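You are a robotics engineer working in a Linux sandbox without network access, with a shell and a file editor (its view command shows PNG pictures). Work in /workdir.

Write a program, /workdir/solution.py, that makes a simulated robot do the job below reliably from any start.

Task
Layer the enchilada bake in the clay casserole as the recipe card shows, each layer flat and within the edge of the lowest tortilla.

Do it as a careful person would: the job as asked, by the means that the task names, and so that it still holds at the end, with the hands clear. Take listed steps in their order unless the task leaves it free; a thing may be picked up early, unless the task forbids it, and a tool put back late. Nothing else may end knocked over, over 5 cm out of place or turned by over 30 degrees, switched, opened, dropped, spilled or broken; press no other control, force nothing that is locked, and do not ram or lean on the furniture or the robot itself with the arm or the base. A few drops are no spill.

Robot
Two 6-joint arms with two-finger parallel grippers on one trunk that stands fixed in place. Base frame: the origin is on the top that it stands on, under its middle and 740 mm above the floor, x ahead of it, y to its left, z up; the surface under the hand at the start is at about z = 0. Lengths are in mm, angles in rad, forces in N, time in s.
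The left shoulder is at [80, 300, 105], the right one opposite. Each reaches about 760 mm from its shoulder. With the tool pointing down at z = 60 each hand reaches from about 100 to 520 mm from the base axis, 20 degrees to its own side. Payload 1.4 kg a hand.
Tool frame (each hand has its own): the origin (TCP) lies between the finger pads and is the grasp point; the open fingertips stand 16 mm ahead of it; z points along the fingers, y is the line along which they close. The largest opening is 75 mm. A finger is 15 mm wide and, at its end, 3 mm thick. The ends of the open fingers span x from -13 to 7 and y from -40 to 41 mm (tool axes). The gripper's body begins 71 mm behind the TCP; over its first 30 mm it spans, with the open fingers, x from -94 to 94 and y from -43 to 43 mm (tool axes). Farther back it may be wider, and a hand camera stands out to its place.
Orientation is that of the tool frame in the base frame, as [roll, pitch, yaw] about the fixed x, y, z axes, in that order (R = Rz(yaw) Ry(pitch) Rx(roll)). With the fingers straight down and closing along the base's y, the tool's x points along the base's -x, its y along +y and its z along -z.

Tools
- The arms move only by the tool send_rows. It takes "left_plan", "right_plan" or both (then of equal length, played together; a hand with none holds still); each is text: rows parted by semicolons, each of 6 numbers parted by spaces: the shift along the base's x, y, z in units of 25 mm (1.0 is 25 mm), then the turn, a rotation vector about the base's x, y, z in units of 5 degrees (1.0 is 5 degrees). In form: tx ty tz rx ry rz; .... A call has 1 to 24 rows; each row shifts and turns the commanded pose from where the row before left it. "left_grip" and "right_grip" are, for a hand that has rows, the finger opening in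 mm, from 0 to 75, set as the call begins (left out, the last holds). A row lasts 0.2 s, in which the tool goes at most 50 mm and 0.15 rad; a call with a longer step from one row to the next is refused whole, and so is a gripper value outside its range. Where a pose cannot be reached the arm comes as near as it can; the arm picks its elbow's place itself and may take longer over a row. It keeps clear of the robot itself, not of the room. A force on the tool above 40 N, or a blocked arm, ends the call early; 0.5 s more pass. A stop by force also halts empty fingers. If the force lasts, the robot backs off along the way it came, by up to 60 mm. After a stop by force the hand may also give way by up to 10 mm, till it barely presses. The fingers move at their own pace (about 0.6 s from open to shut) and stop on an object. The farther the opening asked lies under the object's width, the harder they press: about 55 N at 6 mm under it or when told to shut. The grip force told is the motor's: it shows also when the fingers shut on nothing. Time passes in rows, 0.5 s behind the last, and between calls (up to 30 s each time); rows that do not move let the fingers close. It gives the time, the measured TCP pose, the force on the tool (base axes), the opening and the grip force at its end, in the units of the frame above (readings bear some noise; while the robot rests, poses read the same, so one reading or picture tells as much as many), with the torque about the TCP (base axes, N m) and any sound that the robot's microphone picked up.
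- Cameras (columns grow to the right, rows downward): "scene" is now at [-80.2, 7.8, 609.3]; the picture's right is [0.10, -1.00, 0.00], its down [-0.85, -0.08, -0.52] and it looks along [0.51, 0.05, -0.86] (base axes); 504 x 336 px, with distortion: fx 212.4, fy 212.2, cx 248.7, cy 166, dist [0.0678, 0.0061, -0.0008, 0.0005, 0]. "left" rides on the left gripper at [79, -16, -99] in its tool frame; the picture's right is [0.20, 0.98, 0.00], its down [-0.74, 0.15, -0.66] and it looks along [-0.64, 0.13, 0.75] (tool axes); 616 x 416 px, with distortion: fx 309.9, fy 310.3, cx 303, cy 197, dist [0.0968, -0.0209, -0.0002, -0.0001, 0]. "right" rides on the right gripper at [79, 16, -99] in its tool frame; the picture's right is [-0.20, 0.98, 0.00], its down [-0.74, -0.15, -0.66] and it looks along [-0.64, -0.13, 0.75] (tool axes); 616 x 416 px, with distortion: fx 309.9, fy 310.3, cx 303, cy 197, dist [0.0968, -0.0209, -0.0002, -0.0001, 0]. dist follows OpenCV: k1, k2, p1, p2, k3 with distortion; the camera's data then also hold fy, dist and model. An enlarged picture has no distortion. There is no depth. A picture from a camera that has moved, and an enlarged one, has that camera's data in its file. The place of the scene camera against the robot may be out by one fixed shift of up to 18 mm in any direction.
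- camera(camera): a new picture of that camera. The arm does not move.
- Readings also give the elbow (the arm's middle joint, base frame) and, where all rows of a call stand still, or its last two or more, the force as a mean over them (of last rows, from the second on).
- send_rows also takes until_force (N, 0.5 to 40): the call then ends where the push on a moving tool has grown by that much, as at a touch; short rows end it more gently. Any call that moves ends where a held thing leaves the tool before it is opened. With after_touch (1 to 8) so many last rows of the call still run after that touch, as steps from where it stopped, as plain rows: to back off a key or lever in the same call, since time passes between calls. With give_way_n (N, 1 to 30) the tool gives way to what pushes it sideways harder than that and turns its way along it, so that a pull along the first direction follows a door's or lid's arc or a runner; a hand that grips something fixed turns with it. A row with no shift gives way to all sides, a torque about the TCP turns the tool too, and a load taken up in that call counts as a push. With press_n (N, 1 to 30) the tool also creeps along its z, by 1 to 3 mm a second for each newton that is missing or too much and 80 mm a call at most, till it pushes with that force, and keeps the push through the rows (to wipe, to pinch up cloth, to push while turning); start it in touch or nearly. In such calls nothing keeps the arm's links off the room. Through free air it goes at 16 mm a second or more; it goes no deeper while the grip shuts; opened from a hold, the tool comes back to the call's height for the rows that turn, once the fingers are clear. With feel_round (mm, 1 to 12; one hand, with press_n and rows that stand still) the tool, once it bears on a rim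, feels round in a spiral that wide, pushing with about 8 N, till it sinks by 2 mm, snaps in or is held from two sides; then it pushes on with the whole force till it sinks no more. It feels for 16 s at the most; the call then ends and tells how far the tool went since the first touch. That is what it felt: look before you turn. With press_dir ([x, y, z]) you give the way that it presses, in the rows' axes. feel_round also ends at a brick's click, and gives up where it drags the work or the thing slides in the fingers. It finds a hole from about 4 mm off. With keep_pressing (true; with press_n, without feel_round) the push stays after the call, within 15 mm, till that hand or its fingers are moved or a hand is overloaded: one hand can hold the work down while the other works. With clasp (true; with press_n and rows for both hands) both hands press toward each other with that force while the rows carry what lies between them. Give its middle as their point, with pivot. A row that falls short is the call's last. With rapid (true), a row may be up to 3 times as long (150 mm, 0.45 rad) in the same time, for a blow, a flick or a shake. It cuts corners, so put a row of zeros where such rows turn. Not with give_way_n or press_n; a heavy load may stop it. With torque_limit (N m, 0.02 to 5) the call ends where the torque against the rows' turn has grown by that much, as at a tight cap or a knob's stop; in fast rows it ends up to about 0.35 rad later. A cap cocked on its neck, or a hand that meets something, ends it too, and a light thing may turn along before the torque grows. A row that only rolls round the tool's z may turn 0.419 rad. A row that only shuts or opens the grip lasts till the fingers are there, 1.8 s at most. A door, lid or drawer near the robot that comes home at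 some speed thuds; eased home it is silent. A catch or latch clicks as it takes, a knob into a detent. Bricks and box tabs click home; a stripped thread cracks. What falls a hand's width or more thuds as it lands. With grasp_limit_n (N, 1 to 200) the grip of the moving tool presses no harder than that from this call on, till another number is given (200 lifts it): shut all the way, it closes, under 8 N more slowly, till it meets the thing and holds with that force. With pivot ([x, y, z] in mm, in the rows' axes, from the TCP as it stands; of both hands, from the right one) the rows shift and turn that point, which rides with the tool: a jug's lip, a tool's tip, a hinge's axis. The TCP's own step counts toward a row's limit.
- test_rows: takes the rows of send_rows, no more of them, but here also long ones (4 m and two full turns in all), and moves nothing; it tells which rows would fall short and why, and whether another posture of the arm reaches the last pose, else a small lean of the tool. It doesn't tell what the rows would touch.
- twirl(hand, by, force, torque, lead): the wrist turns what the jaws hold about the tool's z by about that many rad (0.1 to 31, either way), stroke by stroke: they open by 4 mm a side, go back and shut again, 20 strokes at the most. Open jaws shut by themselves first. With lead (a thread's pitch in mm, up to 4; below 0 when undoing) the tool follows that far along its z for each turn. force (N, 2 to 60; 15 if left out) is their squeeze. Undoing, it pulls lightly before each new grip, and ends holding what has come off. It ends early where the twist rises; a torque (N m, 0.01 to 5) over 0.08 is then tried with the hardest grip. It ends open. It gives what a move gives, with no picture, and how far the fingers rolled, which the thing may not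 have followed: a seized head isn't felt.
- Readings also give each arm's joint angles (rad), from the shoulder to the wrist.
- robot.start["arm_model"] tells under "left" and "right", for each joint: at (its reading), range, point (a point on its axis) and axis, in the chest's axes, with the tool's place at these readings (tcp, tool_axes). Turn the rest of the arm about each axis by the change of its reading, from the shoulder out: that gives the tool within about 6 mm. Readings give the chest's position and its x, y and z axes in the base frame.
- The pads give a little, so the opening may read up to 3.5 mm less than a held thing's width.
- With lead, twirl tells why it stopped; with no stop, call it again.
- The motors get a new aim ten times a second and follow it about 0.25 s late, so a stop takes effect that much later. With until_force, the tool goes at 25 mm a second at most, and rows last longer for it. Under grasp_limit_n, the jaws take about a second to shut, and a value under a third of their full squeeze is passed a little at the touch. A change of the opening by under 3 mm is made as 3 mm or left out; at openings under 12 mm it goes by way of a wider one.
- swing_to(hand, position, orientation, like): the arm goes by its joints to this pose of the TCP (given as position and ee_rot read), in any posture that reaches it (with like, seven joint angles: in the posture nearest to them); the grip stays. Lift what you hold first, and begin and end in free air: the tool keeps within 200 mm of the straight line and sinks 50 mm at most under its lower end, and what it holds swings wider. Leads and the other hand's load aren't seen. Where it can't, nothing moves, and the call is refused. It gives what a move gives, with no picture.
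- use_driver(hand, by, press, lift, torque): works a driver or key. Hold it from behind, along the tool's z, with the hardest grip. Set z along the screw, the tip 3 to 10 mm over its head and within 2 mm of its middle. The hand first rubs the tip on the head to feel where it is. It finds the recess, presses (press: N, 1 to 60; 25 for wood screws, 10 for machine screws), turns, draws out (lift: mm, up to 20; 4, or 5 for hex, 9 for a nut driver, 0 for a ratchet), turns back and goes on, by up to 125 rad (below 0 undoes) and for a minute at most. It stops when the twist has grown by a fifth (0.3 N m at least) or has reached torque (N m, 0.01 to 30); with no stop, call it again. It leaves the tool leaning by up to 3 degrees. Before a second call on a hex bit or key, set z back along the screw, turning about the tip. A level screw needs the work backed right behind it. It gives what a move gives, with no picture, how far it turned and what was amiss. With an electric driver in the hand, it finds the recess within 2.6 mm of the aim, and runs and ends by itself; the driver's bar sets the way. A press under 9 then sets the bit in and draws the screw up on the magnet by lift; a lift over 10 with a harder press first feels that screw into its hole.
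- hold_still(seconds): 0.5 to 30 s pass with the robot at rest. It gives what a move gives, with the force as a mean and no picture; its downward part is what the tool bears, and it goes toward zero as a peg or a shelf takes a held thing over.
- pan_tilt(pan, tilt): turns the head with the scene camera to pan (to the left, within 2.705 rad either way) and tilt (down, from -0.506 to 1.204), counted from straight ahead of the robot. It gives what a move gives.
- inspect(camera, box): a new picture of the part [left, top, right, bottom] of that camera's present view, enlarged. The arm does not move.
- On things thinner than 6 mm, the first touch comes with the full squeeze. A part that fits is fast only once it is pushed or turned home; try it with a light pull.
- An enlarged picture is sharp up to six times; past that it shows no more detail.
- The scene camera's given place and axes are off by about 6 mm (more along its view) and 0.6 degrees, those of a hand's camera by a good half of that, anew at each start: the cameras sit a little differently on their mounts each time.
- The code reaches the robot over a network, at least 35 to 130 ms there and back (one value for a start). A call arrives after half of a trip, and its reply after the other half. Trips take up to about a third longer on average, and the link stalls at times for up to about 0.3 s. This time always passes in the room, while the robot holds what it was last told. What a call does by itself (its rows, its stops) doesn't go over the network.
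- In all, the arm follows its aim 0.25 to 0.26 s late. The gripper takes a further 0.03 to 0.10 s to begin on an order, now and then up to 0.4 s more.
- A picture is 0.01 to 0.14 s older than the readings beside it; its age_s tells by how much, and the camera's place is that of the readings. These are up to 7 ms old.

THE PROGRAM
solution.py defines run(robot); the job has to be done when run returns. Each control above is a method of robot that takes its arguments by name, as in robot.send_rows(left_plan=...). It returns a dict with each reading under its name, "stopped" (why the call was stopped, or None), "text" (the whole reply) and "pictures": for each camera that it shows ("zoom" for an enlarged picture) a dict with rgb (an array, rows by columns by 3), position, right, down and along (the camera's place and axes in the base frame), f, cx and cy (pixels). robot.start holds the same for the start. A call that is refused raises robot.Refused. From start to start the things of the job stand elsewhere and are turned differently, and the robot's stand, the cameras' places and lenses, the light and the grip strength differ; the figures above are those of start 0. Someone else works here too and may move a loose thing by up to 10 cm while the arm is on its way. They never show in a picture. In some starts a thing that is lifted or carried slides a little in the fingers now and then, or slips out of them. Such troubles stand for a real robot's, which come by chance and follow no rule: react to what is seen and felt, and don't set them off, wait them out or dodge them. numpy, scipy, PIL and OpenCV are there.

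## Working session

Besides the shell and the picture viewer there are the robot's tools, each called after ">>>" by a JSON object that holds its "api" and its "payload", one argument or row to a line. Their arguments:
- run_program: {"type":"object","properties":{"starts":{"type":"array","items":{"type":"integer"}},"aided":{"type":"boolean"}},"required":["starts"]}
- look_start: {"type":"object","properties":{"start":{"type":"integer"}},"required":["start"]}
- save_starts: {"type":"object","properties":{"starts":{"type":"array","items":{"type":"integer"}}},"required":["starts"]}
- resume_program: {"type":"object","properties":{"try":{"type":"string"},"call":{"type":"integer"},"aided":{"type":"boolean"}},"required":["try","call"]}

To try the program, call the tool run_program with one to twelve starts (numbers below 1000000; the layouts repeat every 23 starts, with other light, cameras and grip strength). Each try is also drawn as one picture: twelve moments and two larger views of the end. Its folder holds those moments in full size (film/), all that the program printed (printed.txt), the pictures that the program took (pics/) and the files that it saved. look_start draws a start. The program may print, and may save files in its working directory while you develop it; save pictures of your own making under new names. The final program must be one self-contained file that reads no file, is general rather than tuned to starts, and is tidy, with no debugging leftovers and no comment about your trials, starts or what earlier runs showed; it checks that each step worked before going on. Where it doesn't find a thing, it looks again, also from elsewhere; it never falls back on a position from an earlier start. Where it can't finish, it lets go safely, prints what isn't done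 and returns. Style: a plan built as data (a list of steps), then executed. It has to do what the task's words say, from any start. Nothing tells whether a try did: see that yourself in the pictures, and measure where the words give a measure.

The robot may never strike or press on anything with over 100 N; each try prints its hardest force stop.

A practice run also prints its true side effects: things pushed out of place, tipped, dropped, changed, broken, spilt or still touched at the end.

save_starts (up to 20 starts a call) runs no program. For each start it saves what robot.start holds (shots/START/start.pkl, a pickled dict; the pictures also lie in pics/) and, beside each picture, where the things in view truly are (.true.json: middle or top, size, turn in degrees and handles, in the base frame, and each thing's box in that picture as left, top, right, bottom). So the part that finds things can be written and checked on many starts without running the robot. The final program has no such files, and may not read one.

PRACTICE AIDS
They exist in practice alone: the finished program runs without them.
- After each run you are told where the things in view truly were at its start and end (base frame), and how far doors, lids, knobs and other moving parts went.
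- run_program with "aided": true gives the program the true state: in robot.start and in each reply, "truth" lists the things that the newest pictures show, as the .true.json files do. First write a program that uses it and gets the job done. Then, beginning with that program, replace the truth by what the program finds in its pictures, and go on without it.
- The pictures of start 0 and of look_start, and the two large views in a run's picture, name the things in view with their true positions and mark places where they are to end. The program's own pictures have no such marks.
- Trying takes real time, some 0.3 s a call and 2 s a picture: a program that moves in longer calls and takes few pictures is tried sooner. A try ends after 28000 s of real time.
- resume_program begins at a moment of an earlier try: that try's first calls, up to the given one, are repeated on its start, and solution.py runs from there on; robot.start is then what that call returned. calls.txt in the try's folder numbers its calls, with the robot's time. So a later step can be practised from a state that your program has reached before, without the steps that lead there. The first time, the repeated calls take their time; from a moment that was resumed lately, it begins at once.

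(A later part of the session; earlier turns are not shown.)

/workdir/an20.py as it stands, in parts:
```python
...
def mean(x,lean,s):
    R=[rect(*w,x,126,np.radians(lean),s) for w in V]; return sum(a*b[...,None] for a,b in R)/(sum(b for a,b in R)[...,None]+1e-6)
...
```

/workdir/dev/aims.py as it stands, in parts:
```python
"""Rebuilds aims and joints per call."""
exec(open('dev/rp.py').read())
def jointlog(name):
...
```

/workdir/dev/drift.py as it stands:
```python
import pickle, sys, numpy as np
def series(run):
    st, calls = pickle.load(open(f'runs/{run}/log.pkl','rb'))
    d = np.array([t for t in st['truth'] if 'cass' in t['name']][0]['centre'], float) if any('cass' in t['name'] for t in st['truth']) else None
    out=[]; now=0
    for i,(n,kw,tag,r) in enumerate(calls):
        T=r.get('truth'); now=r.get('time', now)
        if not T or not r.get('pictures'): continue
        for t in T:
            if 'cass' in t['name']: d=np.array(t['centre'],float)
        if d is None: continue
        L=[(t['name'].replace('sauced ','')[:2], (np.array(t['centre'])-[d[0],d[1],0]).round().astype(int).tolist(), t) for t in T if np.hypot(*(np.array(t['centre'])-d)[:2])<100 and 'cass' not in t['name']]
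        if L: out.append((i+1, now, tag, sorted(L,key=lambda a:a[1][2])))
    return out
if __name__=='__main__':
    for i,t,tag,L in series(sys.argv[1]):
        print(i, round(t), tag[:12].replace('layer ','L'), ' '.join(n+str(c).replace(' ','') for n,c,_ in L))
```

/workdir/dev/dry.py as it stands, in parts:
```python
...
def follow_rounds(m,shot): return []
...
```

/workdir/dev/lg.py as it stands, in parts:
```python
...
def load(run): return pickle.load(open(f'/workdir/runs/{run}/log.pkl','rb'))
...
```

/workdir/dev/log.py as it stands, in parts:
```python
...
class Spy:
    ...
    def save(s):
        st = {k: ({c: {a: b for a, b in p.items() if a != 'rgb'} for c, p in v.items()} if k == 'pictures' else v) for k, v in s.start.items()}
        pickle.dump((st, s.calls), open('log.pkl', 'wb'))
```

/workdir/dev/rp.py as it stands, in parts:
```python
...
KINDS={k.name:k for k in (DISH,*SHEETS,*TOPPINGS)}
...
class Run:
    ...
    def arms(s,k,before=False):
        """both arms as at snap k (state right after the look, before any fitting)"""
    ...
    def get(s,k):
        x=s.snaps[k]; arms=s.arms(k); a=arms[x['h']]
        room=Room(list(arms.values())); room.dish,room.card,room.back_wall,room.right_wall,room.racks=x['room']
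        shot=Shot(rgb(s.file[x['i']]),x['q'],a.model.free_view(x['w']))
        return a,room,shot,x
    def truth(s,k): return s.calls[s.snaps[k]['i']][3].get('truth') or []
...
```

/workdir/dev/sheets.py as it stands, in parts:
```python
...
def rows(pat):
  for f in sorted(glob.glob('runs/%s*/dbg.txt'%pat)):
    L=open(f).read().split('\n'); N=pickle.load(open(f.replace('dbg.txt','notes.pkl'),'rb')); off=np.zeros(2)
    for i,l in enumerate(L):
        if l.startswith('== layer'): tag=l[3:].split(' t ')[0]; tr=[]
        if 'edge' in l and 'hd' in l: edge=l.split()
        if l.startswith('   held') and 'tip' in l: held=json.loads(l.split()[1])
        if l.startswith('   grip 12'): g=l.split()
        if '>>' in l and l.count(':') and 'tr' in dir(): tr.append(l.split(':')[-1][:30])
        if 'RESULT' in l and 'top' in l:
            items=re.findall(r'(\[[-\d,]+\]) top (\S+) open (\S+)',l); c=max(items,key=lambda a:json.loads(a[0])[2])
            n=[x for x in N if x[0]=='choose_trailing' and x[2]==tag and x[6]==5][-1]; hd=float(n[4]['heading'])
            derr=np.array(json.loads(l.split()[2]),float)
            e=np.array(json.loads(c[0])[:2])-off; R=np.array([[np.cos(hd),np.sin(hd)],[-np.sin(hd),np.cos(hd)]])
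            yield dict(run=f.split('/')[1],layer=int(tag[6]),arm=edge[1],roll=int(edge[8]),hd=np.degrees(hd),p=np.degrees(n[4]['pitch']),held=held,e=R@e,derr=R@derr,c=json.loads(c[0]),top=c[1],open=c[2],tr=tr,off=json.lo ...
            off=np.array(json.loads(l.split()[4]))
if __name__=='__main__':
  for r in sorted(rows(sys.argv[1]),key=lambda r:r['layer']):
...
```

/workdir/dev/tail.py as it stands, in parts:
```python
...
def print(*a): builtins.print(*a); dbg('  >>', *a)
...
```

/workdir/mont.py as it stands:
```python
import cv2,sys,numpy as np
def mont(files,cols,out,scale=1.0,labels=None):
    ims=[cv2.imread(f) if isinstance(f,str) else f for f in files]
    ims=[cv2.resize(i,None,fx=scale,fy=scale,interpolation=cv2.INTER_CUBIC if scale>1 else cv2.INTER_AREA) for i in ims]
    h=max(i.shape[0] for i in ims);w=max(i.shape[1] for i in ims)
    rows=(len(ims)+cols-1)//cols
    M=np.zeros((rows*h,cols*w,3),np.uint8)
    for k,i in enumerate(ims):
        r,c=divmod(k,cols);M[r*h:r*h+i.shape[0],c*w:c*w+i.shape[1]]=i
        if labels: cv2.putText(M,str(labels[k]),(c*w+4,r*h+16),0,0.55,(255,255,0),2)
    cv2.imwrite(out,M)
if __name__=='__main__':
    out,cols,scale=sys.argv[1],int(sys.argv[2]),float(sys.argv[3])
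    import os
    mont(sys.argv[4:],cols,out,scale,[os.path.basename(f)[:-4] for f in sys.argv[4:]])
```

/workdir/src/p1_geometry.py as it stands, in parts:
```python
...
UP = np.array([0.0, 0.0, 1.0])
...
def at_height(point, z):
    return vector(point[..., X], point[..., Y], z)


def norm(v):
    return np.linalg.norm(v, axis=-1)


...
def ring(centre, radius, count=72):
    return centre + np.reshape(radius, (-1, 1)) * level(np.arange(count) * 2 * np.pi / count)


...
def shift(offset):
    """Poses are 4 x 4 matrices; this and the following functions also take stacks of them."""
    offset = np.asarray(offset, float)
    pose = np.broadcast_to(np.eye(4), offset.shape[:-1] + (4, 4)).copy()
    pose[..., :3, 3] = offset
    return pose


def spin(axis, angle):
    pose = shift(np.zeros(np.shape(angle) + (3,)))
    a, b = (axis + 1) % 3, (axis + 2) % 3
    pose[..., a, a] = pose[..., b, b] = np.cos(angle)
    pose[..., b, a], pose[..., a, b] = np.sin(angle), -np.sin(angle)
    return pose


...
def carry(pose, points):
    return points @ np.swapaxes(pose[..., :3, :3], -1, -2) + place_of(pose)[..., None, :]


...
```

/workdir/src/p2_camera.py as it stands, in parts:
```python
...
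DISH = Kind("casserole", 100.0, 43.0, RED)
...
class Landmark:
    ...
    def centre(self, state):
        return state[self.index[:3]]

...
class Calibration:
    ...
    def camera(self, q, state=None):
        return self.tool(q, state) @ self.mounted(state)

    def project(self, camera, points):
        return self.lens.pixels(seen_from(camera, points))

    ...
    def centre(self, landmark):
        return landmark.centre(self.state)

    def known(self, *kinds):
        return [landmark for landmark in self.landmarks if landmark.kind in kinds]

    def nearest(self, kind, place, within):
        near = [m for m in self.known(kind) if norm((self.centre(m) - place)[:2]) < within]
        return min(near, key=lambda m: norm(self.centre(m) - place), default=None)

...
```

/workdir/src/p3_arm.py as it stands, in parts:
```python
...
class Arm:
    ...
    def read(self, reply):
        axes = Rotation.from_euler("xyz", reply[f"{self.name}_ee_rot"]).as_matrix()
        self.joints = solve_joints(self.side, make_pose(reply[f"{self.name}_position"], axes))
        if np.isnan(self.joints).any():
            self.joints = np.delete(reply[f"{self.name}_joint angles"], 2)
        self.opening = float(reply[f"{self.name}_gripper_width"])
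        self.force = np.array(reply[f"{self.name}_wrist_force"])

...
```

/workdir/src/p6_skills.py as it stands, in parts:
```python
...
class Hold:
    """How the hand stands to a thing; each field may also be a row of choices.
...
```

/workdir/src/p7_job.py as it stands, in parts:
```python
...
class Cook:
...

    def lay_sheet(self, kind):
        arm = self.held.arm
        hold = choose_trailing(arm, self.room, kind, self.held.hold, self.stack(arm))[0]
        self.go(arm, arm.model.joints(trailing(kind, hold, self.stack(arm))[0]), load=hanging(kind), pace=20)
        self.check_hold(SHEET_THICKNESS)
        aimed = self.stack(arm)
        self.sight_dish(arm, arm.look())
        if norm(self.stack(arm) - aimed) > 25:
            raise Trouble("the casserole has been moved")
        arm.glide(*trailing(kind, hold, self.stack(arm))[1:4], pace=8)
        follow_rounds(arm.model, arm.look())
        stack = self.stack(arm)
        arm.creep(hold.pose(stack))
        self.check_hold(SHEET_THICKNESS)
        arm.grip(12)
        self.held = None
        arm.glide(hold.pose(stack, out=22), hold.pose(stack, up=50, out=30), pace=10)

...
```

View /tmp/m.png

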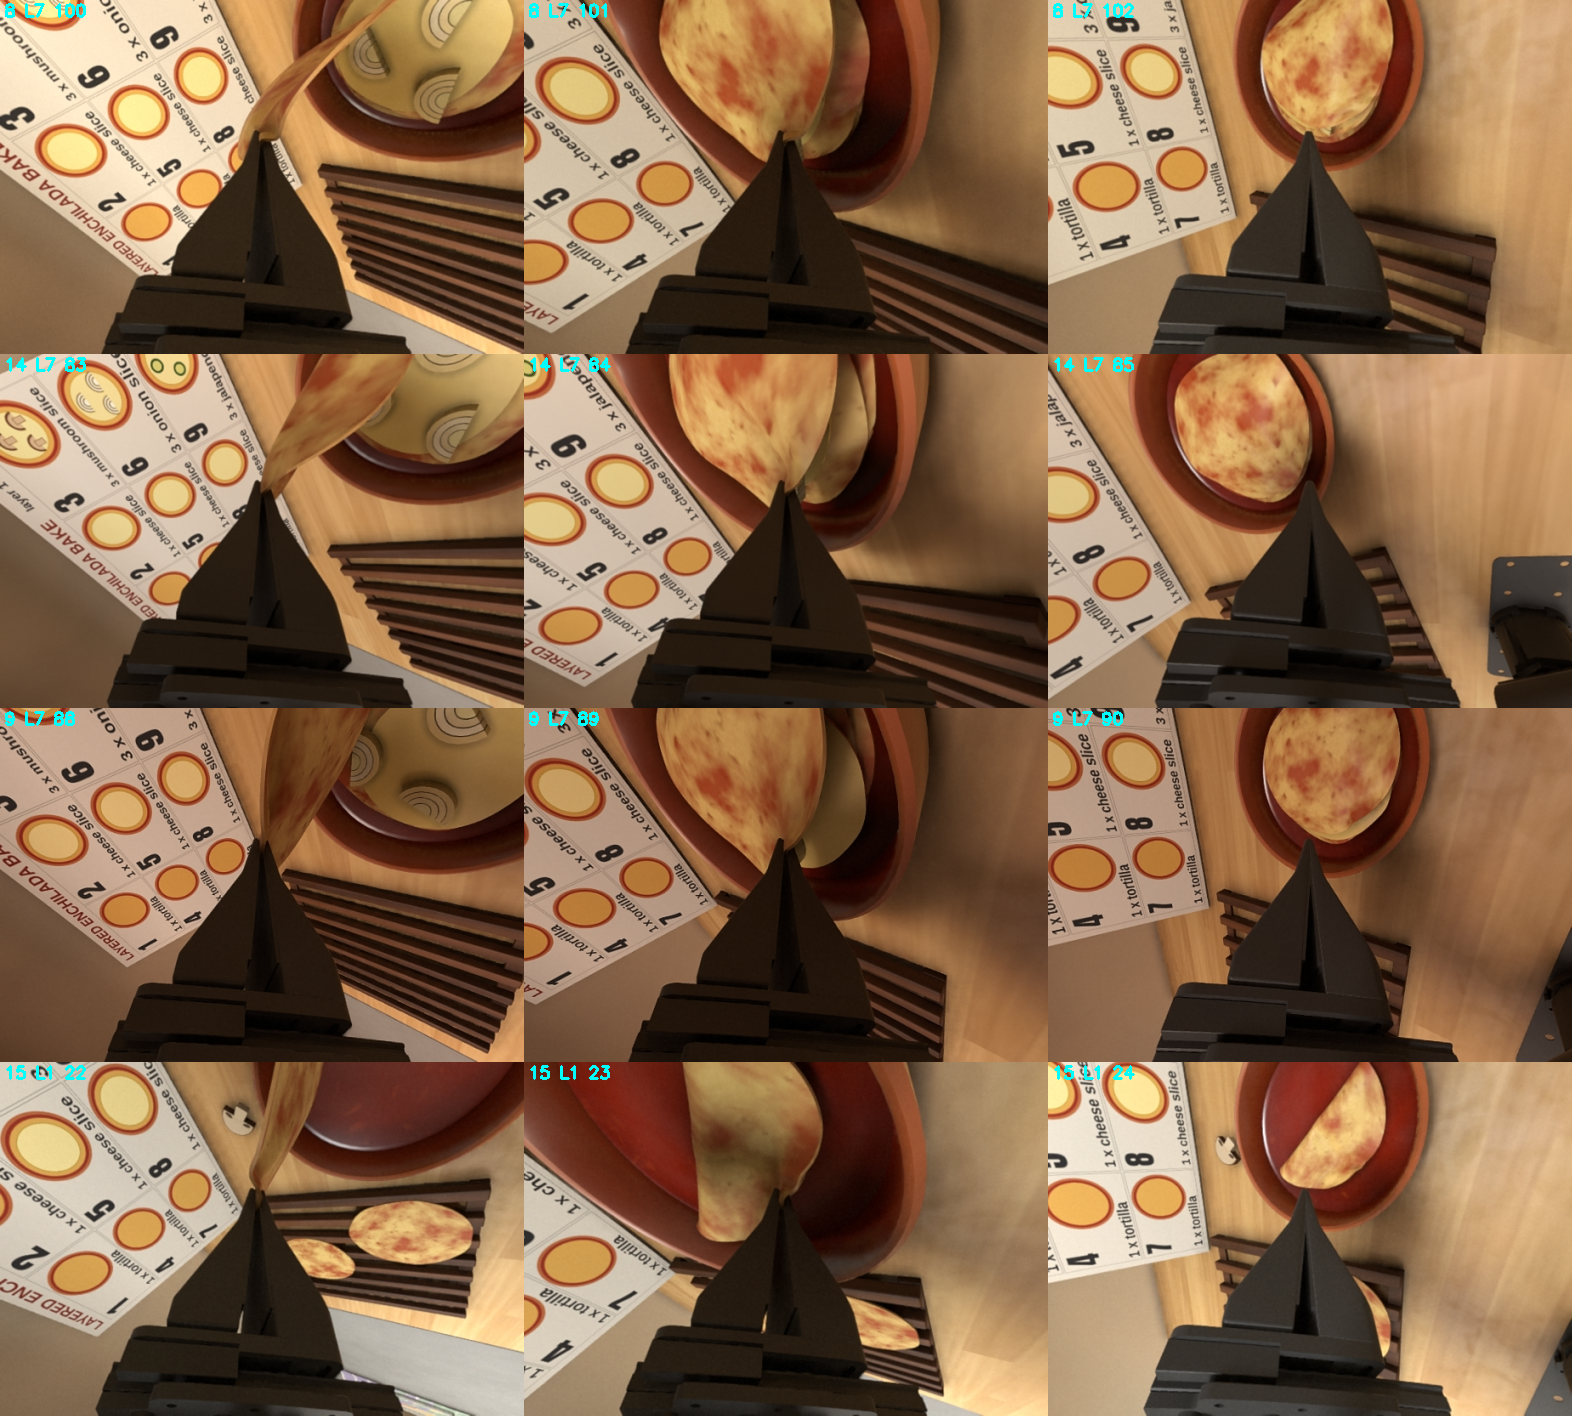

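```bash
cd /workdir; cat > dev/hang.py <<'E'
exec(open('dev/rp.py').read())
import re
def lays(name):
    r=Run(name); N=pickle.load(open(r.dir+'/notes.pkl','rb'))
    ks=[k for k,x in enumerate(r.snaps) if x['fn'][0]=='lay_sheet']
    for k in ks:
        if k+1 not in ks: continue
        x=r.snaps[k]; n=[a for a in N if a[0]=='choose_trailing' and a[1]<=x['i'] and a[6]==5][-1]
        yield r,k,Hold(**n[4])
def sheet_truth(r,k,near):
    nm=r.snaps[k]['held'][:4]
    L=[t for t in r.truth(k) if nm in t['name']]
    return min(L,key=lambda t:norm((np.array(t['centre'])-near)*[1,1,2]),default=None)
if __name__=='__main__':
  out=[]
  for d in sorted(glob.glob('runs/017*')):
    for r,k,h in lays(d[5:]):
        R=spin(Z,h.heading)[:3,:3]; row=[r.snaps[k]['step'][6],d[14:].rjust(2),r.snaps[k]['h'][0],'r%3.0f p%.0f'%(np.degrees(h.roll),np.degrees(h.pitch)),'free %.0f y %3.0f'%(KINDS[r.snaps[k]['held']].radius-h.offset[0],-h.offset[1])]
        for j in (k,k+1):
            a=r.arms(j)[r.snaps[j]['h']]; dish=a.model.centre(a.model.known(DISH)[0])
            td=[t for kk in range(j,max(j-30,0),-1) for t in r.truth(kk) if 'cass' in t['name']][0]['centre']
            tip=a.tip-at_height(dish-td,0); t=sheet_truth(r,j,tip-50*UP if j==k else at_height(np.array(td),r.snaps[j]['height']+8))
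            if t is None or norm(t['centre']-tip)>90: row.append('-'); continue
            c=(t['centre']-tip)@R; row.append(str(c.round().astype(int).tolist()).replace(' ',''))
            if j==k and 'corners' in t:
                C=(np.array(t['corners'])-tip)@R; row.append('low'+str(C[C[:,2].argmin()].round().astype(int).tolist()).replace(' ','')+' bot %.0f'%(t.get('bottom_z',np.nan)-tip[2]))
        out.append(' '.join(row))
  print(t)
  print('\n'.join(sorted(out)))
E
python dev/hang.py
```

```text
{'name': 'cheese slice', 'centre': [312.0, 132.0, 41.0], 'corners': [[257.0, 119.0, 47.0], [332.0, 80.0, 47.0], [364.0, 145.0, 37.0], [297.0, 186.0, 35.0]], 'top_z': 63.0, 'own_corners': [[327.0, 184.0, 28.0], [259.0, 148.0, 39.0], [299.0, 87.0, 61.0], [366.0, 115.0, 38.0]], 'lies_open': 1.0}
1  1 l r 90 p70 free 118 y  -3 [4,4,-53] low[17,69,-70] bot nan [48,1,-15]
1  2 l r-90 p74 free 120 y   5 [1,8,-51] low[10,69,-79] bot nan [48,6,-14]
1  3 r r-90 p74 free 120 y   2 [-2,-3,-56] low[-15,66,-57] bot nan [45,0,-15]
1  4 l r-90 p74 free 121 y   6 [2,2,-55] low[12,-66,-65] bot nan [48,4,-14]
1  7 l r-90 p74 free 121 y   5 [4,-5,-55] low[8,-73,-70] bot nan [49,-2,-12]
1  8 l r 90 p66 free 116 y  -5 [4,1,-50] low[-8,-68,-57] bot nan [47,-2,-14]
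1  9 l r-90 p74 free 122 y  -2 [1,-3,-54] low[14,-69,-71] bot nan [53,-1,-15]
1 11 l r-90 p74 free 122 y   4 [2,1,-55] low[-6,61,-83] bot nan [51,2,-15]
1 14 l r-90 p74 free 122 y   2 [2,1,-53] low[-4,51,-96] bot nan [48,1,-14]
1 15 l r-90 p74 free 122 y  -5 [4,-6,-55] low[0,61,-64] bot nan [26,-7,-9]
1 17 l r-90 p74 free 122 y  -4 [-3,-4,-55] low[-9,-69,-73] bot nan [49,-4,-15]
1 21 l r-90 p74 free 123 y   5 [5,3,-54] low[17,-65,-61] bot nan [50,3,-14]
2  1 r r-90 p66 free 99 y   3 [2,-2,-46] low[-2,-57,-57] bot nan [40,-1,-14]
2  2 r r-90 p62 free 94 y -16 [3,-12,-37] low[18,41,-44] bot nan [30,-15,-10]
2  3 r r 90 p66 free 97 y  15 [2,15,-44] low[15,-40,-46] bot nan [39,16,-16]
2  4 l r 90 p62 free 94 y   8 [5,3,-43] low[14,-50,-50] bot nan [39,6,-13]
2  7 r r-90 p66 free 96 y   3 [3,-1,-44] low[4,-55,-51] bot nan [38,3,-12]
2  8 r r-90 p62 free 95 y   1 [2,-1,-46] low[12,-53,-61] bot nan [38,3,-13]
2  9 r r-90 p70 free 95 y  12 [1,8,-44] low[10,-46,-45] bot nan [35,8,-14]
2 11 l r 90 p62 free 90 y -10 [7,-10,-34] low[38,36,-43] bot nan [33,-16,-12]
2 14 r r-90 p66 free 95 y   2 [2,-4,-40] low[8,-58,-52] bot nan [33,-1,-12]
2 15 r r-90 p66 free 91 y   5 [4,8,-44] low[12,-46,-55] bot nan [39,7,-7]
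2 17 r r 90 p62 free 95 y   1 [5,-2,-46] low[13,-56,-57] bot nan [39,-3,-14]
2 21 r r 90 p62 free 95 y  -0 [2,-3,-44] low[5,-57,-61] bot nan [35,-1,-14]
4  1 l r 90 p58 free 123 y  10 [4,-3,-59] low[-6,61,-73] bot nan [56,-2,-18]
4  2 l r-90 p58 free 123 y  -7 [3,-7,-54] low[6,-73,-73] bot nan [50,-8,-17]
4  3 r r-90 p58 free 117 y  14 [-1,3,-54] low[-30,38,-100] bot nan [47,13,-17]
4  4 l r-90 p62 free 121 y   3 [4,-1,-55] low[25,-60,-82] bot nan [49,1,-17]
4  7 l r-90 p58 free 122 y   2 [8,0,-54] low[21,-69,-66] bot nan [51,-1,-15]
4  8 l r-90 p58 free 122 y  -4 [6,-4,-57] low[21,27,-114] bot nan [53,-4,-16]
4  9 l r-90 p58 free 121 y   1 [3,7,-52] low[21,70,-68] bot nan [50,4,-17]
4 11 l r-90 p58 free 123 y   3 [3,0,-57] low[2,45,-107] bot nan [51,2,-17]
4 14 l r 90 p58 free 127 y   2 [3,7,-61] low[8,49,-113] bot nan [54,7,-19]
4 15 l r-90 p58 free 121 y  -1 [8,-3,-56] low[15,64,-64] bot nan [53,-3,-13]
4 17 l r-90 p58 free 121 y   1 [2,3,-54] low[2,54,-98] bot nan [48,3,-16]
4 21 l r-90 p58 free 124 y  -2 [6,-4,-55] low[11,-70,-75] bot nan [52,-2,-18]
5  1 r r 90 p58 free 94 y   1 [6,-4,-43] low[8,-59,-53] bot nan [39,-5,-16]
5  2 r r 90 p58 free 99 y   1 [5,-11,-46] low[16,42,-51] bot nan [40,-11,-14]
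5  3 r r 90 p62 free 99 y  -7 [0,-14,-46] low[17,38,-55] bot nan [41,-16,-14]
5  4 r r 90 p58 free 90 y  -1 [7,2,-37] low[14,-52,-47] bot nan [33,1,-11]
5  7 r r 90 p58 free 95 y  -2 [4,-10,-44] low[12,45,-53] bot nan [38,-11,-12]
5  8 r r 90 p58 free 93 y  -1 [5,-3,-42] low[15,52,-47] bot nan [37,-6,-15]
5  9 r r 90 p58 free 91 y   2 [6,0,-40] low[9,57,-47] bot nan [34,-1,-14]
5 11 r r 90 p58 free 98 y  -2 [3,-6,-46] low[20,45,-54] bot nan [40,-9,-14]
5 14 r r 90 p58 free 99 y  -4 [4,-7,-45] low[23,42,-62] bot nan [40,-11,-15]
5 15 r r-90 p58 free 103 y   1 [6,0,-52] low[4,-54,-61] bot nan [48,2,-13]
5 17 r r-90 p58 free 96 y   4 [5,4,-46] low[13,-51,-58] bot nan [37,7,-16]
5 21 r r 90 p58 free 95 y  -8 [2,-10,-43] low[18,43,-52] bot nan [39,-13,-14]
7  1 l r-90 p58 free 127 y  -3 [3,-1,-65] low[11,-71,-73] bot nan [59,2,-20]
7  3 l r 90 p50 free 120 y   0 [5,4,-57] low[24,67,-75] bot nan [48,0,-18]
7  4 l r 90 p58 free 121 y  -2 [4,-8,-54] low[5,-75,-68] bot nan [50,-11,-19]
7  8 l r-90 p58 free 122 y   1 [7,-6,-56] low[-21,-68,-68] bot nan [53,-14,-18]
7  9 l r-90 p58 free 122 y   3 [4,-11,-57] low[20,-76,-68] bot nan [53,-9,-18]
7 14 l r-90 p58 free 124 y  -2 [6,-15,-57] low[8,-71,-96] bot nan [53,-16,-20]
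7 15 l r 90 p58 free 124 y   1 [3,1,-59] low[8,-65,-72] bot nan [57,0,-16]
7 17 l r 90 p58 free 125 y  -1 [7,-1,-60] low[2,68,-70] bot nan [55,-3,-20]
8  1 r r-90 p58 free 91 y   4 [4,7,-41] low[24,-44,-55] bot nan [36,11,-16]
8  3 r r-90 p58 free 100 y  -8 [2,-17,-51] low[-22,-67,-59] bot nan [46,-22,-18]
8  4 r r-90 p58 free 95 y   3 [4,3,-40] low[19,-50,-47] bot nan [36,8,-11]
8  8 r r 90 p58 free 103 y  -2 [7,-1,-49] low[13,54,-56] bot nan [45,-2,-15]
8  9 r r 90 p58 free 98 y  -5 [3,-3,-45] low[13,51,-54] bot nan [38,-5,-14]
8 14 r r 90 p58 free 100 y   1 [5,0,-48] low[8,56,-54] bot nan [44,-1,-14]
8 15 r r-90 p58 free 99 y   5 [5,8,-45] low[18,-45,-55] bot nan [41,14,-12]
8 17 r r 90 p58 free 95 y  -5 [1,-10,-44] low[25,40,-55] bot nan [37,-16,-13]
```

```bash
cd /workdir; cat > /tmp/a.py <<'E'
__name__='x'
exec(open('dev/hang.py').read())
out=[]
for d in sorted(glob.glob('runs/017*')):
    for r,k,h in lays(d[5:]):
        N=pickle.load(open(r.dir+'/notes.pkl','rb')); e=Hold(**[a for a in N if a[0]=='choose_edge' and a[1]<=r.snaps[k]['i']][-1][4])
        kind=KINDS[r.snaps[k]['held']]
        if r.snaps[k-1]['fn'][0]!='take_sheet': continue
        a=r.arms(k-1)[r.snaps[k]['h']]; m=a.model; sh=m.nearest(kind,a.tip,90); c=m.centre(sh)
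        T=[min([t for t in r.truth(j) if kind.name[:4] in t['name']],key=lambda t:norm(t['centre']-c)) for j in (k-2,k-1)]
        Re=spin(Z,e.heading)[:3,:3]; R=spin(Z,h.heading)[:3,:3]
        moved=(np.array(T[1]['centre'])-T[0]['centre'])@Re; pred=(c-a.tip)@Re+moved
        a2=r.arms(k)[r.snaps[k]['h']]; dish=a2.model.centre(a2.model.known(DISH)[0])
        td=[t for kk in range(k,max(k-30,0),-1) for t in r.truth(kk) if 'cass' in t['name']][0]['centre']
        tip=a2.tip-at_height(dish-td,0); t=sheet_truth(r,k,tip-50*UP); hang=(t['centre']-tip)@R
        out.append([int(r.snaps[k]['step'][6]),int(d[14:]),a.side,np.degrees(h.roll),np.degrees(e.heading),np.degrees(h.heading),np.degrees(e.pitch),-e.offset[1],moved[0],moved[1],pred[0],-h.offset[0],pred[1],-h.offset[1],hang[1],hang[1]+h.offset[1],-hang[2]+h.offset[0]])
out=np.array(out); np.save('/tmp/hang.npy',out)
print('L st side roll hdE hdL pE planY | movedX movedY | predX measX predY measY hangY dY dLen')
for o in out[np.argsort(out[:,15])]:
    if abs(o[15]+2)>3.5: print(' '.join('%4.0f'%v for v in o))
print('pred-meas',(out[:,12]-out[:,13]).mean().round(1),(out[:,12]-out[:,13]).std().round(1),'hang-pred',(out[:,14]-out[:,12]).mean().round(1),(out[:,14]-out[:,12]).std().round(1),'hang-meas',out[:,15].mean().round(1),out[:,15].std().round(1))
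for s in (1,-1):
  for ro in (90,-90):
    o=out[(out[:,2]==s)&(out[:,3].round()==ro)]; print(s,ro,len(o),o[:,15].mean().round(1),o[:,15].std().round(1),np.polyfit(o[:,13],o[:,14],1))
E
python /tmp/a.py
```

```text
L st side roll hdE hdL pE planY | movedX movedY | predX measX predY measY hangY dY dLen
   7    9    1  -90    5  -35   69   -0   -0   -1   53   53   -1    3  -11  -14    4
   4    1    1   90   10   -3   69    9   -0   -1   53   54   10   10   -3  -13    5
   7   14    1  -90  190  -47   65   -0    0    0   54   55   -0   -2  -15  -13    3
   5    2   -1   90  355   60   69   -0    3    0   43   43    1    1  -11  -12    2
   4    3   -1  -90   30  -63   57   15   -3   -1   46   47   11   14    3  -10    7
   8    3   -1  -90  160  -63   65   -6    4   -1   47   44   -8   -8  -17  -10    7
   1    7    1  -90  350  -37   57    6   -2   -1   50   52    3    5   -5   -9    3
   5    7   -1   90  150   63   65   -3    0    0   40   38   -3   -2  -10   -8    5
   7    8    1  -90  320  -43   69   -0    4    1   56   53   -1    1   -6   -7    4
   5    3   -1   90  345   57   57   -9   -0    1   42   42   -7   -7  -14   -6    3
   2   14   -1  -90    5   52   57   -0    1    1   39   39    0    2   -4   -6    1
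   4   17    1  -90    5  -40   57   -0   -4   -1   49   52    0    1    3    2    1
   7    1    1  -90   10  -43   69   -0   10   -1   62   58   -2   -3   -1    2    7
   8    9   -1   90  350   59   57   -0   -1   -0   40   42   -1   -5   -3    2    3
   8   15   -1  -90  185   58   65    3    0    0   41   43    2    5    8    2    2
   2   15   -1  -90    0   58   57    9    1   -1   39   35    6    5    8    2    9
   5    4   -1   90  155   64   57   -0    1   -0   33   33    0   -1    2    3    4
   8    1   -1  -90  190   55   69    6    2   -0   38   35    5    4    7    3    6
   1    2    1  -90  355  -36   57    6   -3   -0   49   51    4    5    8    4   -0
   7    3    1   90   10  -69   57   -0   -6    2   48   50    3    0    4    4    6
   2    2   -1  -90  345   77   57  -15   -5    2   33   38  -14  -16  -12    5   -1
   4   14    1   90  195  -47   69    3    3    0   58   57    3    2    7    5    4
   4    9    1  -90    0  -35   57   -0   -4    0   48   52    1    1    7    6    1
   1    8    1   90    0  -43   57   -3    1    1   49   47   -4   -5    1    6    3
   1    1    1   90   15  -51   57   -3   -4    1   48   49   -2   -3    4    6    5
pred-meas -0.4 1.6 hang-pred -1.9 4.4 hang-meas -2.3 4.7
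1 90 10 -0.2 5.8 [ 0.4 -0.2]
1 -90 22 -2.6 4.7 [ 0.7 -2.5]
-1 90 17 -3.1 3.7 [ 1.1 -3. ]
-1 -90 15 -2.3 4.4 [ 0.8 -1.8]
```

```bash
cd /workdir; cat > /tmp/a.py <<'E'
__name__='x'
exec(open('dev/hang.py').read())
o=np.load('/tmp/hang.npy')
for p in (57,61,65,69):
    s=o[o[:,6].round()==p]; print(p,len(s),s[:,15].mean().round(1),s[:,15].std().round(1),s[:,16].mean().round(1))
ims=[];lab=[]
for name,layers in (('14','4578'),('3','2478'),('17','1578')):
    for r,k,h in lays('017_start'+name):
        if r.snaps[k]['step'][6] not in layers: continue
        a,room,shot,x=r.get(k+1); m=a.model; follow_rounds(m,shot); kind=KINDS[x['held']]
        dish=m.centre(m.known(DISH)[0]); td=np.array([t for kk in range(k+1,max(k-30,0),-1) for t in r.truth(kk) if 'cass' in t['name']][0]['centre'])
        t=sheet_truth(r,k+1,at_height(td,x['height']+8)); c=t['centre']+at_height(dish-td,0); im=r.img(k+1); cam=m.camera(shot.joints)
        for j,p in enumerate(m.project(cam,carry(shift(at_height(c,x['height']+1))@spin(Z,h.heading),ring(np.zeros(3),kind.radius,36)))): cv2.circle(im,tuple(p.round().astype(int).tolist()),4 if j%9==0 else 1,(255,255,0) if j else (255,0,255),-1)
        for p in m.project(cam,np.array(t['own_corners'])+at_height(dish-td,0)): cv2.circle(im,tuple(p.round().astype(int).tolist()),4,(0,255,0),1)
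        ims.append(im[:300,60:560]); lab.append(f"{name} L{x['step'][6]} r{np.degrees(h.roll):.0f}")
mont(ims,3,'/tmp/m.png',1,lab)
E
python /tmp/a.py
```

```text
57 40 -1.4 3.9 3.2
61 2 -1.0 1.1 5.2
65 9 -5.2 4.4 3.6
69 13 -3.0 6.1 4.6
```

View /tmp/m.png

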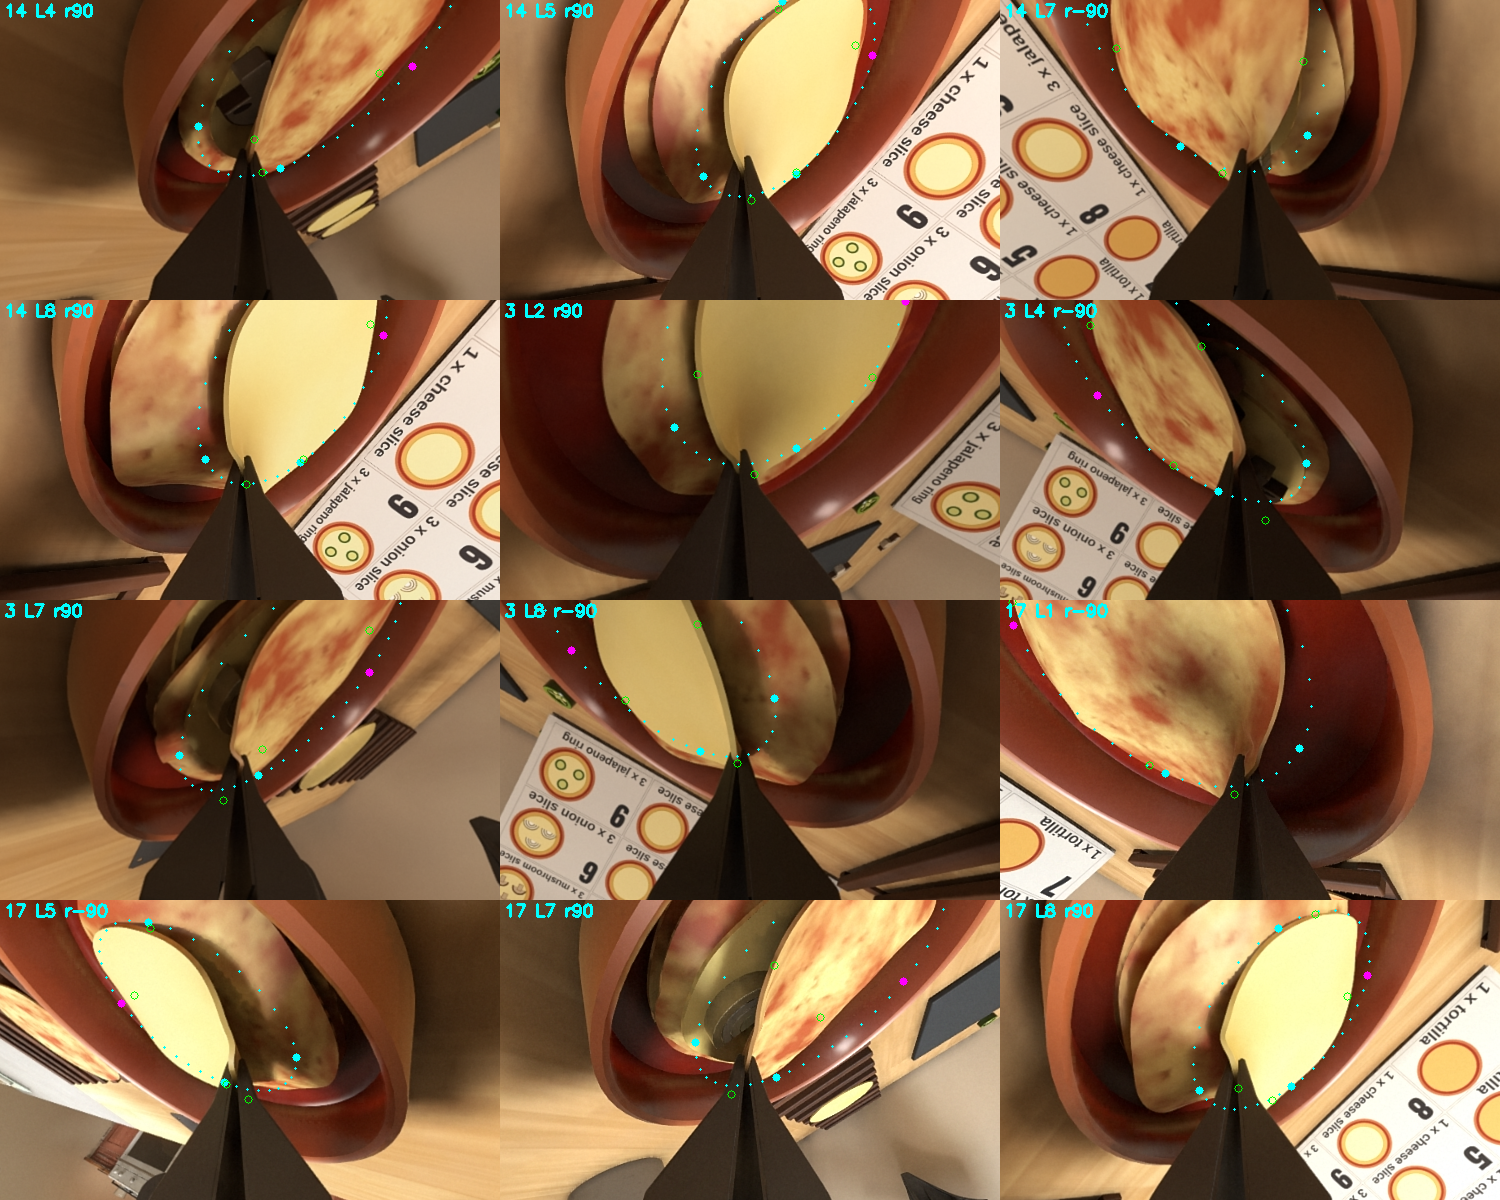

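```bash
cd /workdir; grep -l press_n -r --include=*.py . | head; ls; grep -h "left the tool" runs/*/dbg.txt | cut -c1-150 | sort | uniq -c | head -20; grep -l "left the tool\|slipped" runs/*/dbg.txt; awk '/layer 7, tort/ {f=1} f' runs/017_start11/dbg.txt | cut -c1-170 | head -16; python - <<'E'
import sys; sys.path.insert(0,'dev')
from drift import series
last=None
for i,t,tag,L in series('017_start3'):
    s=[(n,c) for n,c,_ in L if n in('to','ch')]
    if s and (last is None or abs(s[0][1][0]-last[0])+abs(s[0][1][1]-last[1])>2): print(i,round(t),tag[:24],s); last=s[0][1]
E
```

```text
./runs/006_start13/solution.py
an1.py
an10.py
an11.py
an12.py
an13.py
an14.py
an15.py
an16.py
an17.py
an18.py
an19.py
an2.py
an20.py
an21.py
an22.py
an23.py
an24.py
an25.py
an26.py
an27.py
an28.py
an3.py
an30.py
an31.py
an32.py
an33.py
an34.py
an35.py
an36.py
an37.py
an38.py
an39.py
an4.py
an5.py
an6.py
an7.py
an8.py
an9.py
dbg.txt
dev
dry.sh
dryall.sh
exp.py
exp2.py
exp3.py
exp4.py
kin.py
mk.sh
mont.py
old
pics
runs
shots
solution.py
src
start0
t1.py
t_cal.py
tmp
      4     raise (Slipped if "left the tool" in reply["stopped"] else Stopped)(reply["stopped"])
      1    !! 139 stopped in row 14 (right hand): the held thing left the tool; the commanded pose is now the measured one []
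      1    !! 161 stopped in row 4 (right hand): the held thing left the tool; the commanded pose is now the measured one []
      1   >> layer 3, mushroom slice 1 of 3: stopped in row 14 (right hand): the held thing left the tool; the commanded pose is now the measured one
      1   >> layer 3, mushroom slice 2 of 3: stopped in row 4 (right hand): the held thing left the tool; the commanded pose is now the measured one
      1   stopped: stopped in row 5 (left hand): the held thing left the tool; the commanded pose is now the measured one
runs/008_start13/dbg.txt
runs/011_start0/dbg.txt
runs/011_start12/dbg.txt
runs/011_start4/dbg.txt
runs/011_start7/dbg.txt
runs/015_start5/dbg.txt
runs/017_start11/dbg.txt
runs/017_start21/dbg.txt
runs/017_start3/dbg.txt
runs/017_start8/dbg.txt
runs/017_start9/dbg.txt
== layer 7, tortilla 1 of 1 t 564 cpu 60
   slats 13 gap -6.600000000000001 racks [-78.0, -77.0] to[0,0]
   edge left [284,378,19] hd 20 p 65 r 90 off [-54.1,0.0,-4.0] w 26 spare 5.1
   grip 0 -> 1.1 tip [236.0,361.0,16.2] hd -18 p 58 F [0,0,2] 56.7
   held [-54.9,0.5,9.0] tip [271,374,152] 1.1
  >> layer 7, tortilla 1 of 1: the tortilla has slipped from the fingers
   grip 14 -> 14.6 tip [348.4,102.3,185.0] hd -68 p 53 F [-3,1,-2] 0.1
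  >> layer 7, tortilla 1 of 1: no tortilla is to be seen
   grip 14 -> 14.0 tip [424.6,161.1,124.3] hd -22 p 81 F [-2,1,-1] 0.1
Traceback (most recent call last):
  File "solution.py", line 1913, in run
    try: _run(robot)
         ~~~~^^^^^^^
  File "solution.py", line 1811, in run
    if not cook.attempt(step):
           ~~~~~~~~~~~~^^^^^^
77 116 layer 1, tortilla 1 of 1 [('to', [40, 13, 126])]
81 123 layer 1, tortilla 1 of 1 [('to', [6, 0, 13])]
88 132 check layer 1 [('to', [2, -3, 9])]
242 386 layer 3, mushroom slice  [('to', [17, -1, 8]), ('ch', [22, 3, 10])]
```

```bash
cd /workdir; sed -n 6,62p runs/017_start3/dbg.txt | grep -v " card " | cut -c1-150; python - <<'E'
import sys,pickle,numpy as np
st,calls=pickle.load(open('runs/017_start3/log.pkl','rb')); last={}
for i,(n,kw,tag,r) in enumerate(calls[:260]):
    for t in r.get('truth') or []:
        if 'cass' in t['name'] or ('tort' in t['name'] or 'chee' in t['name']) and np.hypot(t['centre'][0]-300,t['centre'][1]+190)<150:
            if last.get(t['name'])!=t['centre'] and i>88: print(i,n,tag[:30],t['name'],t['centre'])
            last[t['name']]=t['centre']
E
```

```text
== layer 1, tortilla 1 of 1 t 76 cpu 13
   slats 12 gap -4.850000000000001 racks [] to[0,8]
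   edge right [245,27,19] hd 10 p 57 r -90 off [-52.2,-6.0,-3.4] w 26 spare 4.8
   grip 0 -> 1.7 tip [194.2,15.4,17.9] hd 43 p 52 F [-1,-1,1] 53.7
   held [-51.2,-2.1,9.0] tip [232,19,152] 1.7
   grip 12 -> 11.5 tip [208.1,-232.2,15.9] hd 77 p 65 F [0,0,2] 0.1
== check layer 1 t 129 cpu 16
   RESULT dish [2,9] off [1.4,-2.5] h 9.0 [2,-3,9] top 15.0 open 1.0
== layer 2, cheese slice 1 of 1 t 132 cpu 17
   slats -13 gap 23.0 racks [] ch[3,8]
   edge right [130,-557,19] hd 0 p 57 r 90 off [-39.1,-12.0,-3.4] w 26 spare 5.9
   grip 0 -> 1.7 tip [88.2,-572.3,17.9] hd -34 p 52 F [-1,0,3] 54.0
   held [-41.2,-15.4,9.0] tip [129,-569,127] 1.7
   grip 12 -> 11.5 tip [224.2,-238.1,18.4] hd -14 p 60 F [1,1,1] 0.0
== check layer 2 t 179 cpu 20
   RESULT dish [1,10] off [1.4,-2.5] h 11.0 [2,0,10] top 13.0 open 1.0
== layer 3, mushroom slice 1 of 3 t 182 cpu 20
   pinch right [487,-548,18] mu[0,12,0] tilt [0,0] turn 91 hd 295 p 72 r 0 off [1.3,0.0,-6.2] w 56 clear [42]
   grip 0 -> 12.0 tip [486.8,-549.7,11.2] hd -66 p 72 F [2,-2,0] 3.7
  >> layer 3, mushroom slice 1 of 3: the fingers missed the mushroom slice
   pinch right [611,-541,10] mu[0,16,0] tilt [0,0] turn 83 hd 335 p 52 r 0 off [4.5,-0.5,-4.4] w 56 clear [34]
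   grip 0 -> 29.0 tip [614.9,-543.9,1.1] hd -25 p 52 F [-8,3,0] 0.0
   held [4.9,-0.5,-8.0] 0.0
  >> layer 3, mushroom slice 1 of 3: the mushroom slice has slipped from the fingers
   grip 14 -> 13.9 tip [238.0,-173.1,77.5] hd -6 p 52 F [1,1,1] 0.0
   pinch right [424,-736,10] mu[2,12,0] tilt [0,0] turn 83 hd 275 p 56 r 0 off [4.0,-0.5,-4.8] w 56 clear [27]
   grip 0 -> 31.7 tip [422.8,-739.0,1.7] hd -86 p 57 F [-1,1,1] 5.6
   held [3.1,-0.5,-7.8] 31.7
   grip 44 -> 43.7 tip [257.0,-176.3,17.4] hd -1 p 57 F [-2,0,0] 0.1
== layer 3, mushroom slice 2 of 3 t 302 cpu 40
   pinch right [622,-549,10] mu[2,13,0] tilt [0,0] turn 80 hd 320 p 50 r 0 off [5.3,-0.5,-4.3] w 56 clear [22]
   grip 0 -> 33.6 tip [624.6,-554.5,2.7] hd -40 p 50 F [2,0,1] 3.5
   held [5.8,-0.5,-6.5] 33.6
   grip 46 -> 45.6 tip [282.6,-223.5,19.0] hd 49 p 50 F [1,-2,1] 0.0
== layer 3, mushroom slice 3 of 3 t 346 cpu 45
   pinch right [621,-588,10] mu[0,14,0] tilt [0,0] turn 11 hd 335 p 48 r 0 off [2.5,0.2,-4.1] w 54 clear [26]
   grip 0 -> 29.3 tip [624.8,-588.0,3.6] hd -24 p 48 F [-10,6,-1] 4.9
   held [3.1,0.2,-5.9] 29.3
   grip 41 -> 41.3 tip [223.2,-220.3,20.7] hd 67 p 48 F [1,0,1] 0.1
== check layer 3 t 386 cpu 48
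   RESULT dish [1,10] off [1.4,-2.5] h 21.0 [22,31,16] tilt 0 [48,-18,16] tilt 0 [-30,-10,17] tilt 2
== layer 4, tortilla 1 of 1 t 390 cpu 48
   slats 10 gap 3.3999999999999986 racks [] to[-1,8]
   edge right [216,191,19] hd 30 p 57 r -90 off [-52.0,-15.0,-3.4] w 26 spare 2.2
   grip 0 -> 1.9 tip [180.0,156.2,19.1] hd 62 p 52 F [0,-2,0] 54.3
   held [-47.5,-13.6,9.0] tip [211,174,151] 1.9
   grip 12 -> 11.8 tip [221.5,-169.4,31.2] hd -29 p 54 F [0,-2,-1] 0.2
== check layer 4 t 431 cpu 50
   RESULT dish [2,10] off [1.4,-2.5] h 23.0 [17,-1,8] top 12.0 open 1.0 [-3,-6,18] top 24.0 open 1.0
== layer 5, cheese slice 1 of 1 t 436 cpu 51
   slats -12 gap 14.0 racks [] ch[1,8]
   edge right [103,-687,19] hd 345 p 57 r 90 off [-40.3,9.0,-3.4] w 26 spare 5.6
105 send_rows layer 2, cheese slice 1 of 1 cheese slice [297.0, -256.0, 111.0]
106 send_rows layer 2, cheese slice 1 of 1 cheese slice [283.0, -205.0, 115.0]
107 send_rows layer 2, cheese slice 1 of 1 cheese slice [282.0, -205.0, 115.0]
109 send_rows layer 2, cheese slice 1 of 1 sauced tortilla [253.0, -219.0, 8.0]
109 send_rows layer 2, cheese slice 1 of 1 cheese slice [260.0, -213.0, 14.0]
112 send_rows layer 2, cheese slice 1 of 1 cheese slice [255.0, -216.0, 12.0]
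113 send_rows layer 2, cheese slice 1 of 1 cheese slice [254.0, -216.0, 12.0]
115 send_rows layer 2, cheese slice 1 of 1 cheese slice [255.0, -216.0, 11.0]
116 send_rows layer 2, cheese slice 1 of 1 cheese slice [254.0, -216.0, 10.0]
187 send_rows layer 3, mushroom slice 1 of 3 sauced tortilla [254.0, -219.0, 8.0]
187 send_rows layer 3, mushroom slice 1 of 3 cheese slice [255.0, -216.0, 10.0]
188 send_rows layer 3, mushroom slice 1 of 3 sauced tortilla [255.0, -218.0, 8.0]
188 send_rows layer 3, mushroom slice 1 of 3 cheese slice [256.0, -215.0, 10.0]
237 send_rows layer 3, mushroom slice 3 of 3 sauced tortilla [269.0, -217.0, 8.0]
237 send_rows layer 3, mushroom slice 3 of 3 cheese slice [271.0, -214.0, 10.0]
238 send_rows layer 3, mushroom slice 3 of 3 cheese slice [274.0, -213.0, 10.0]
```

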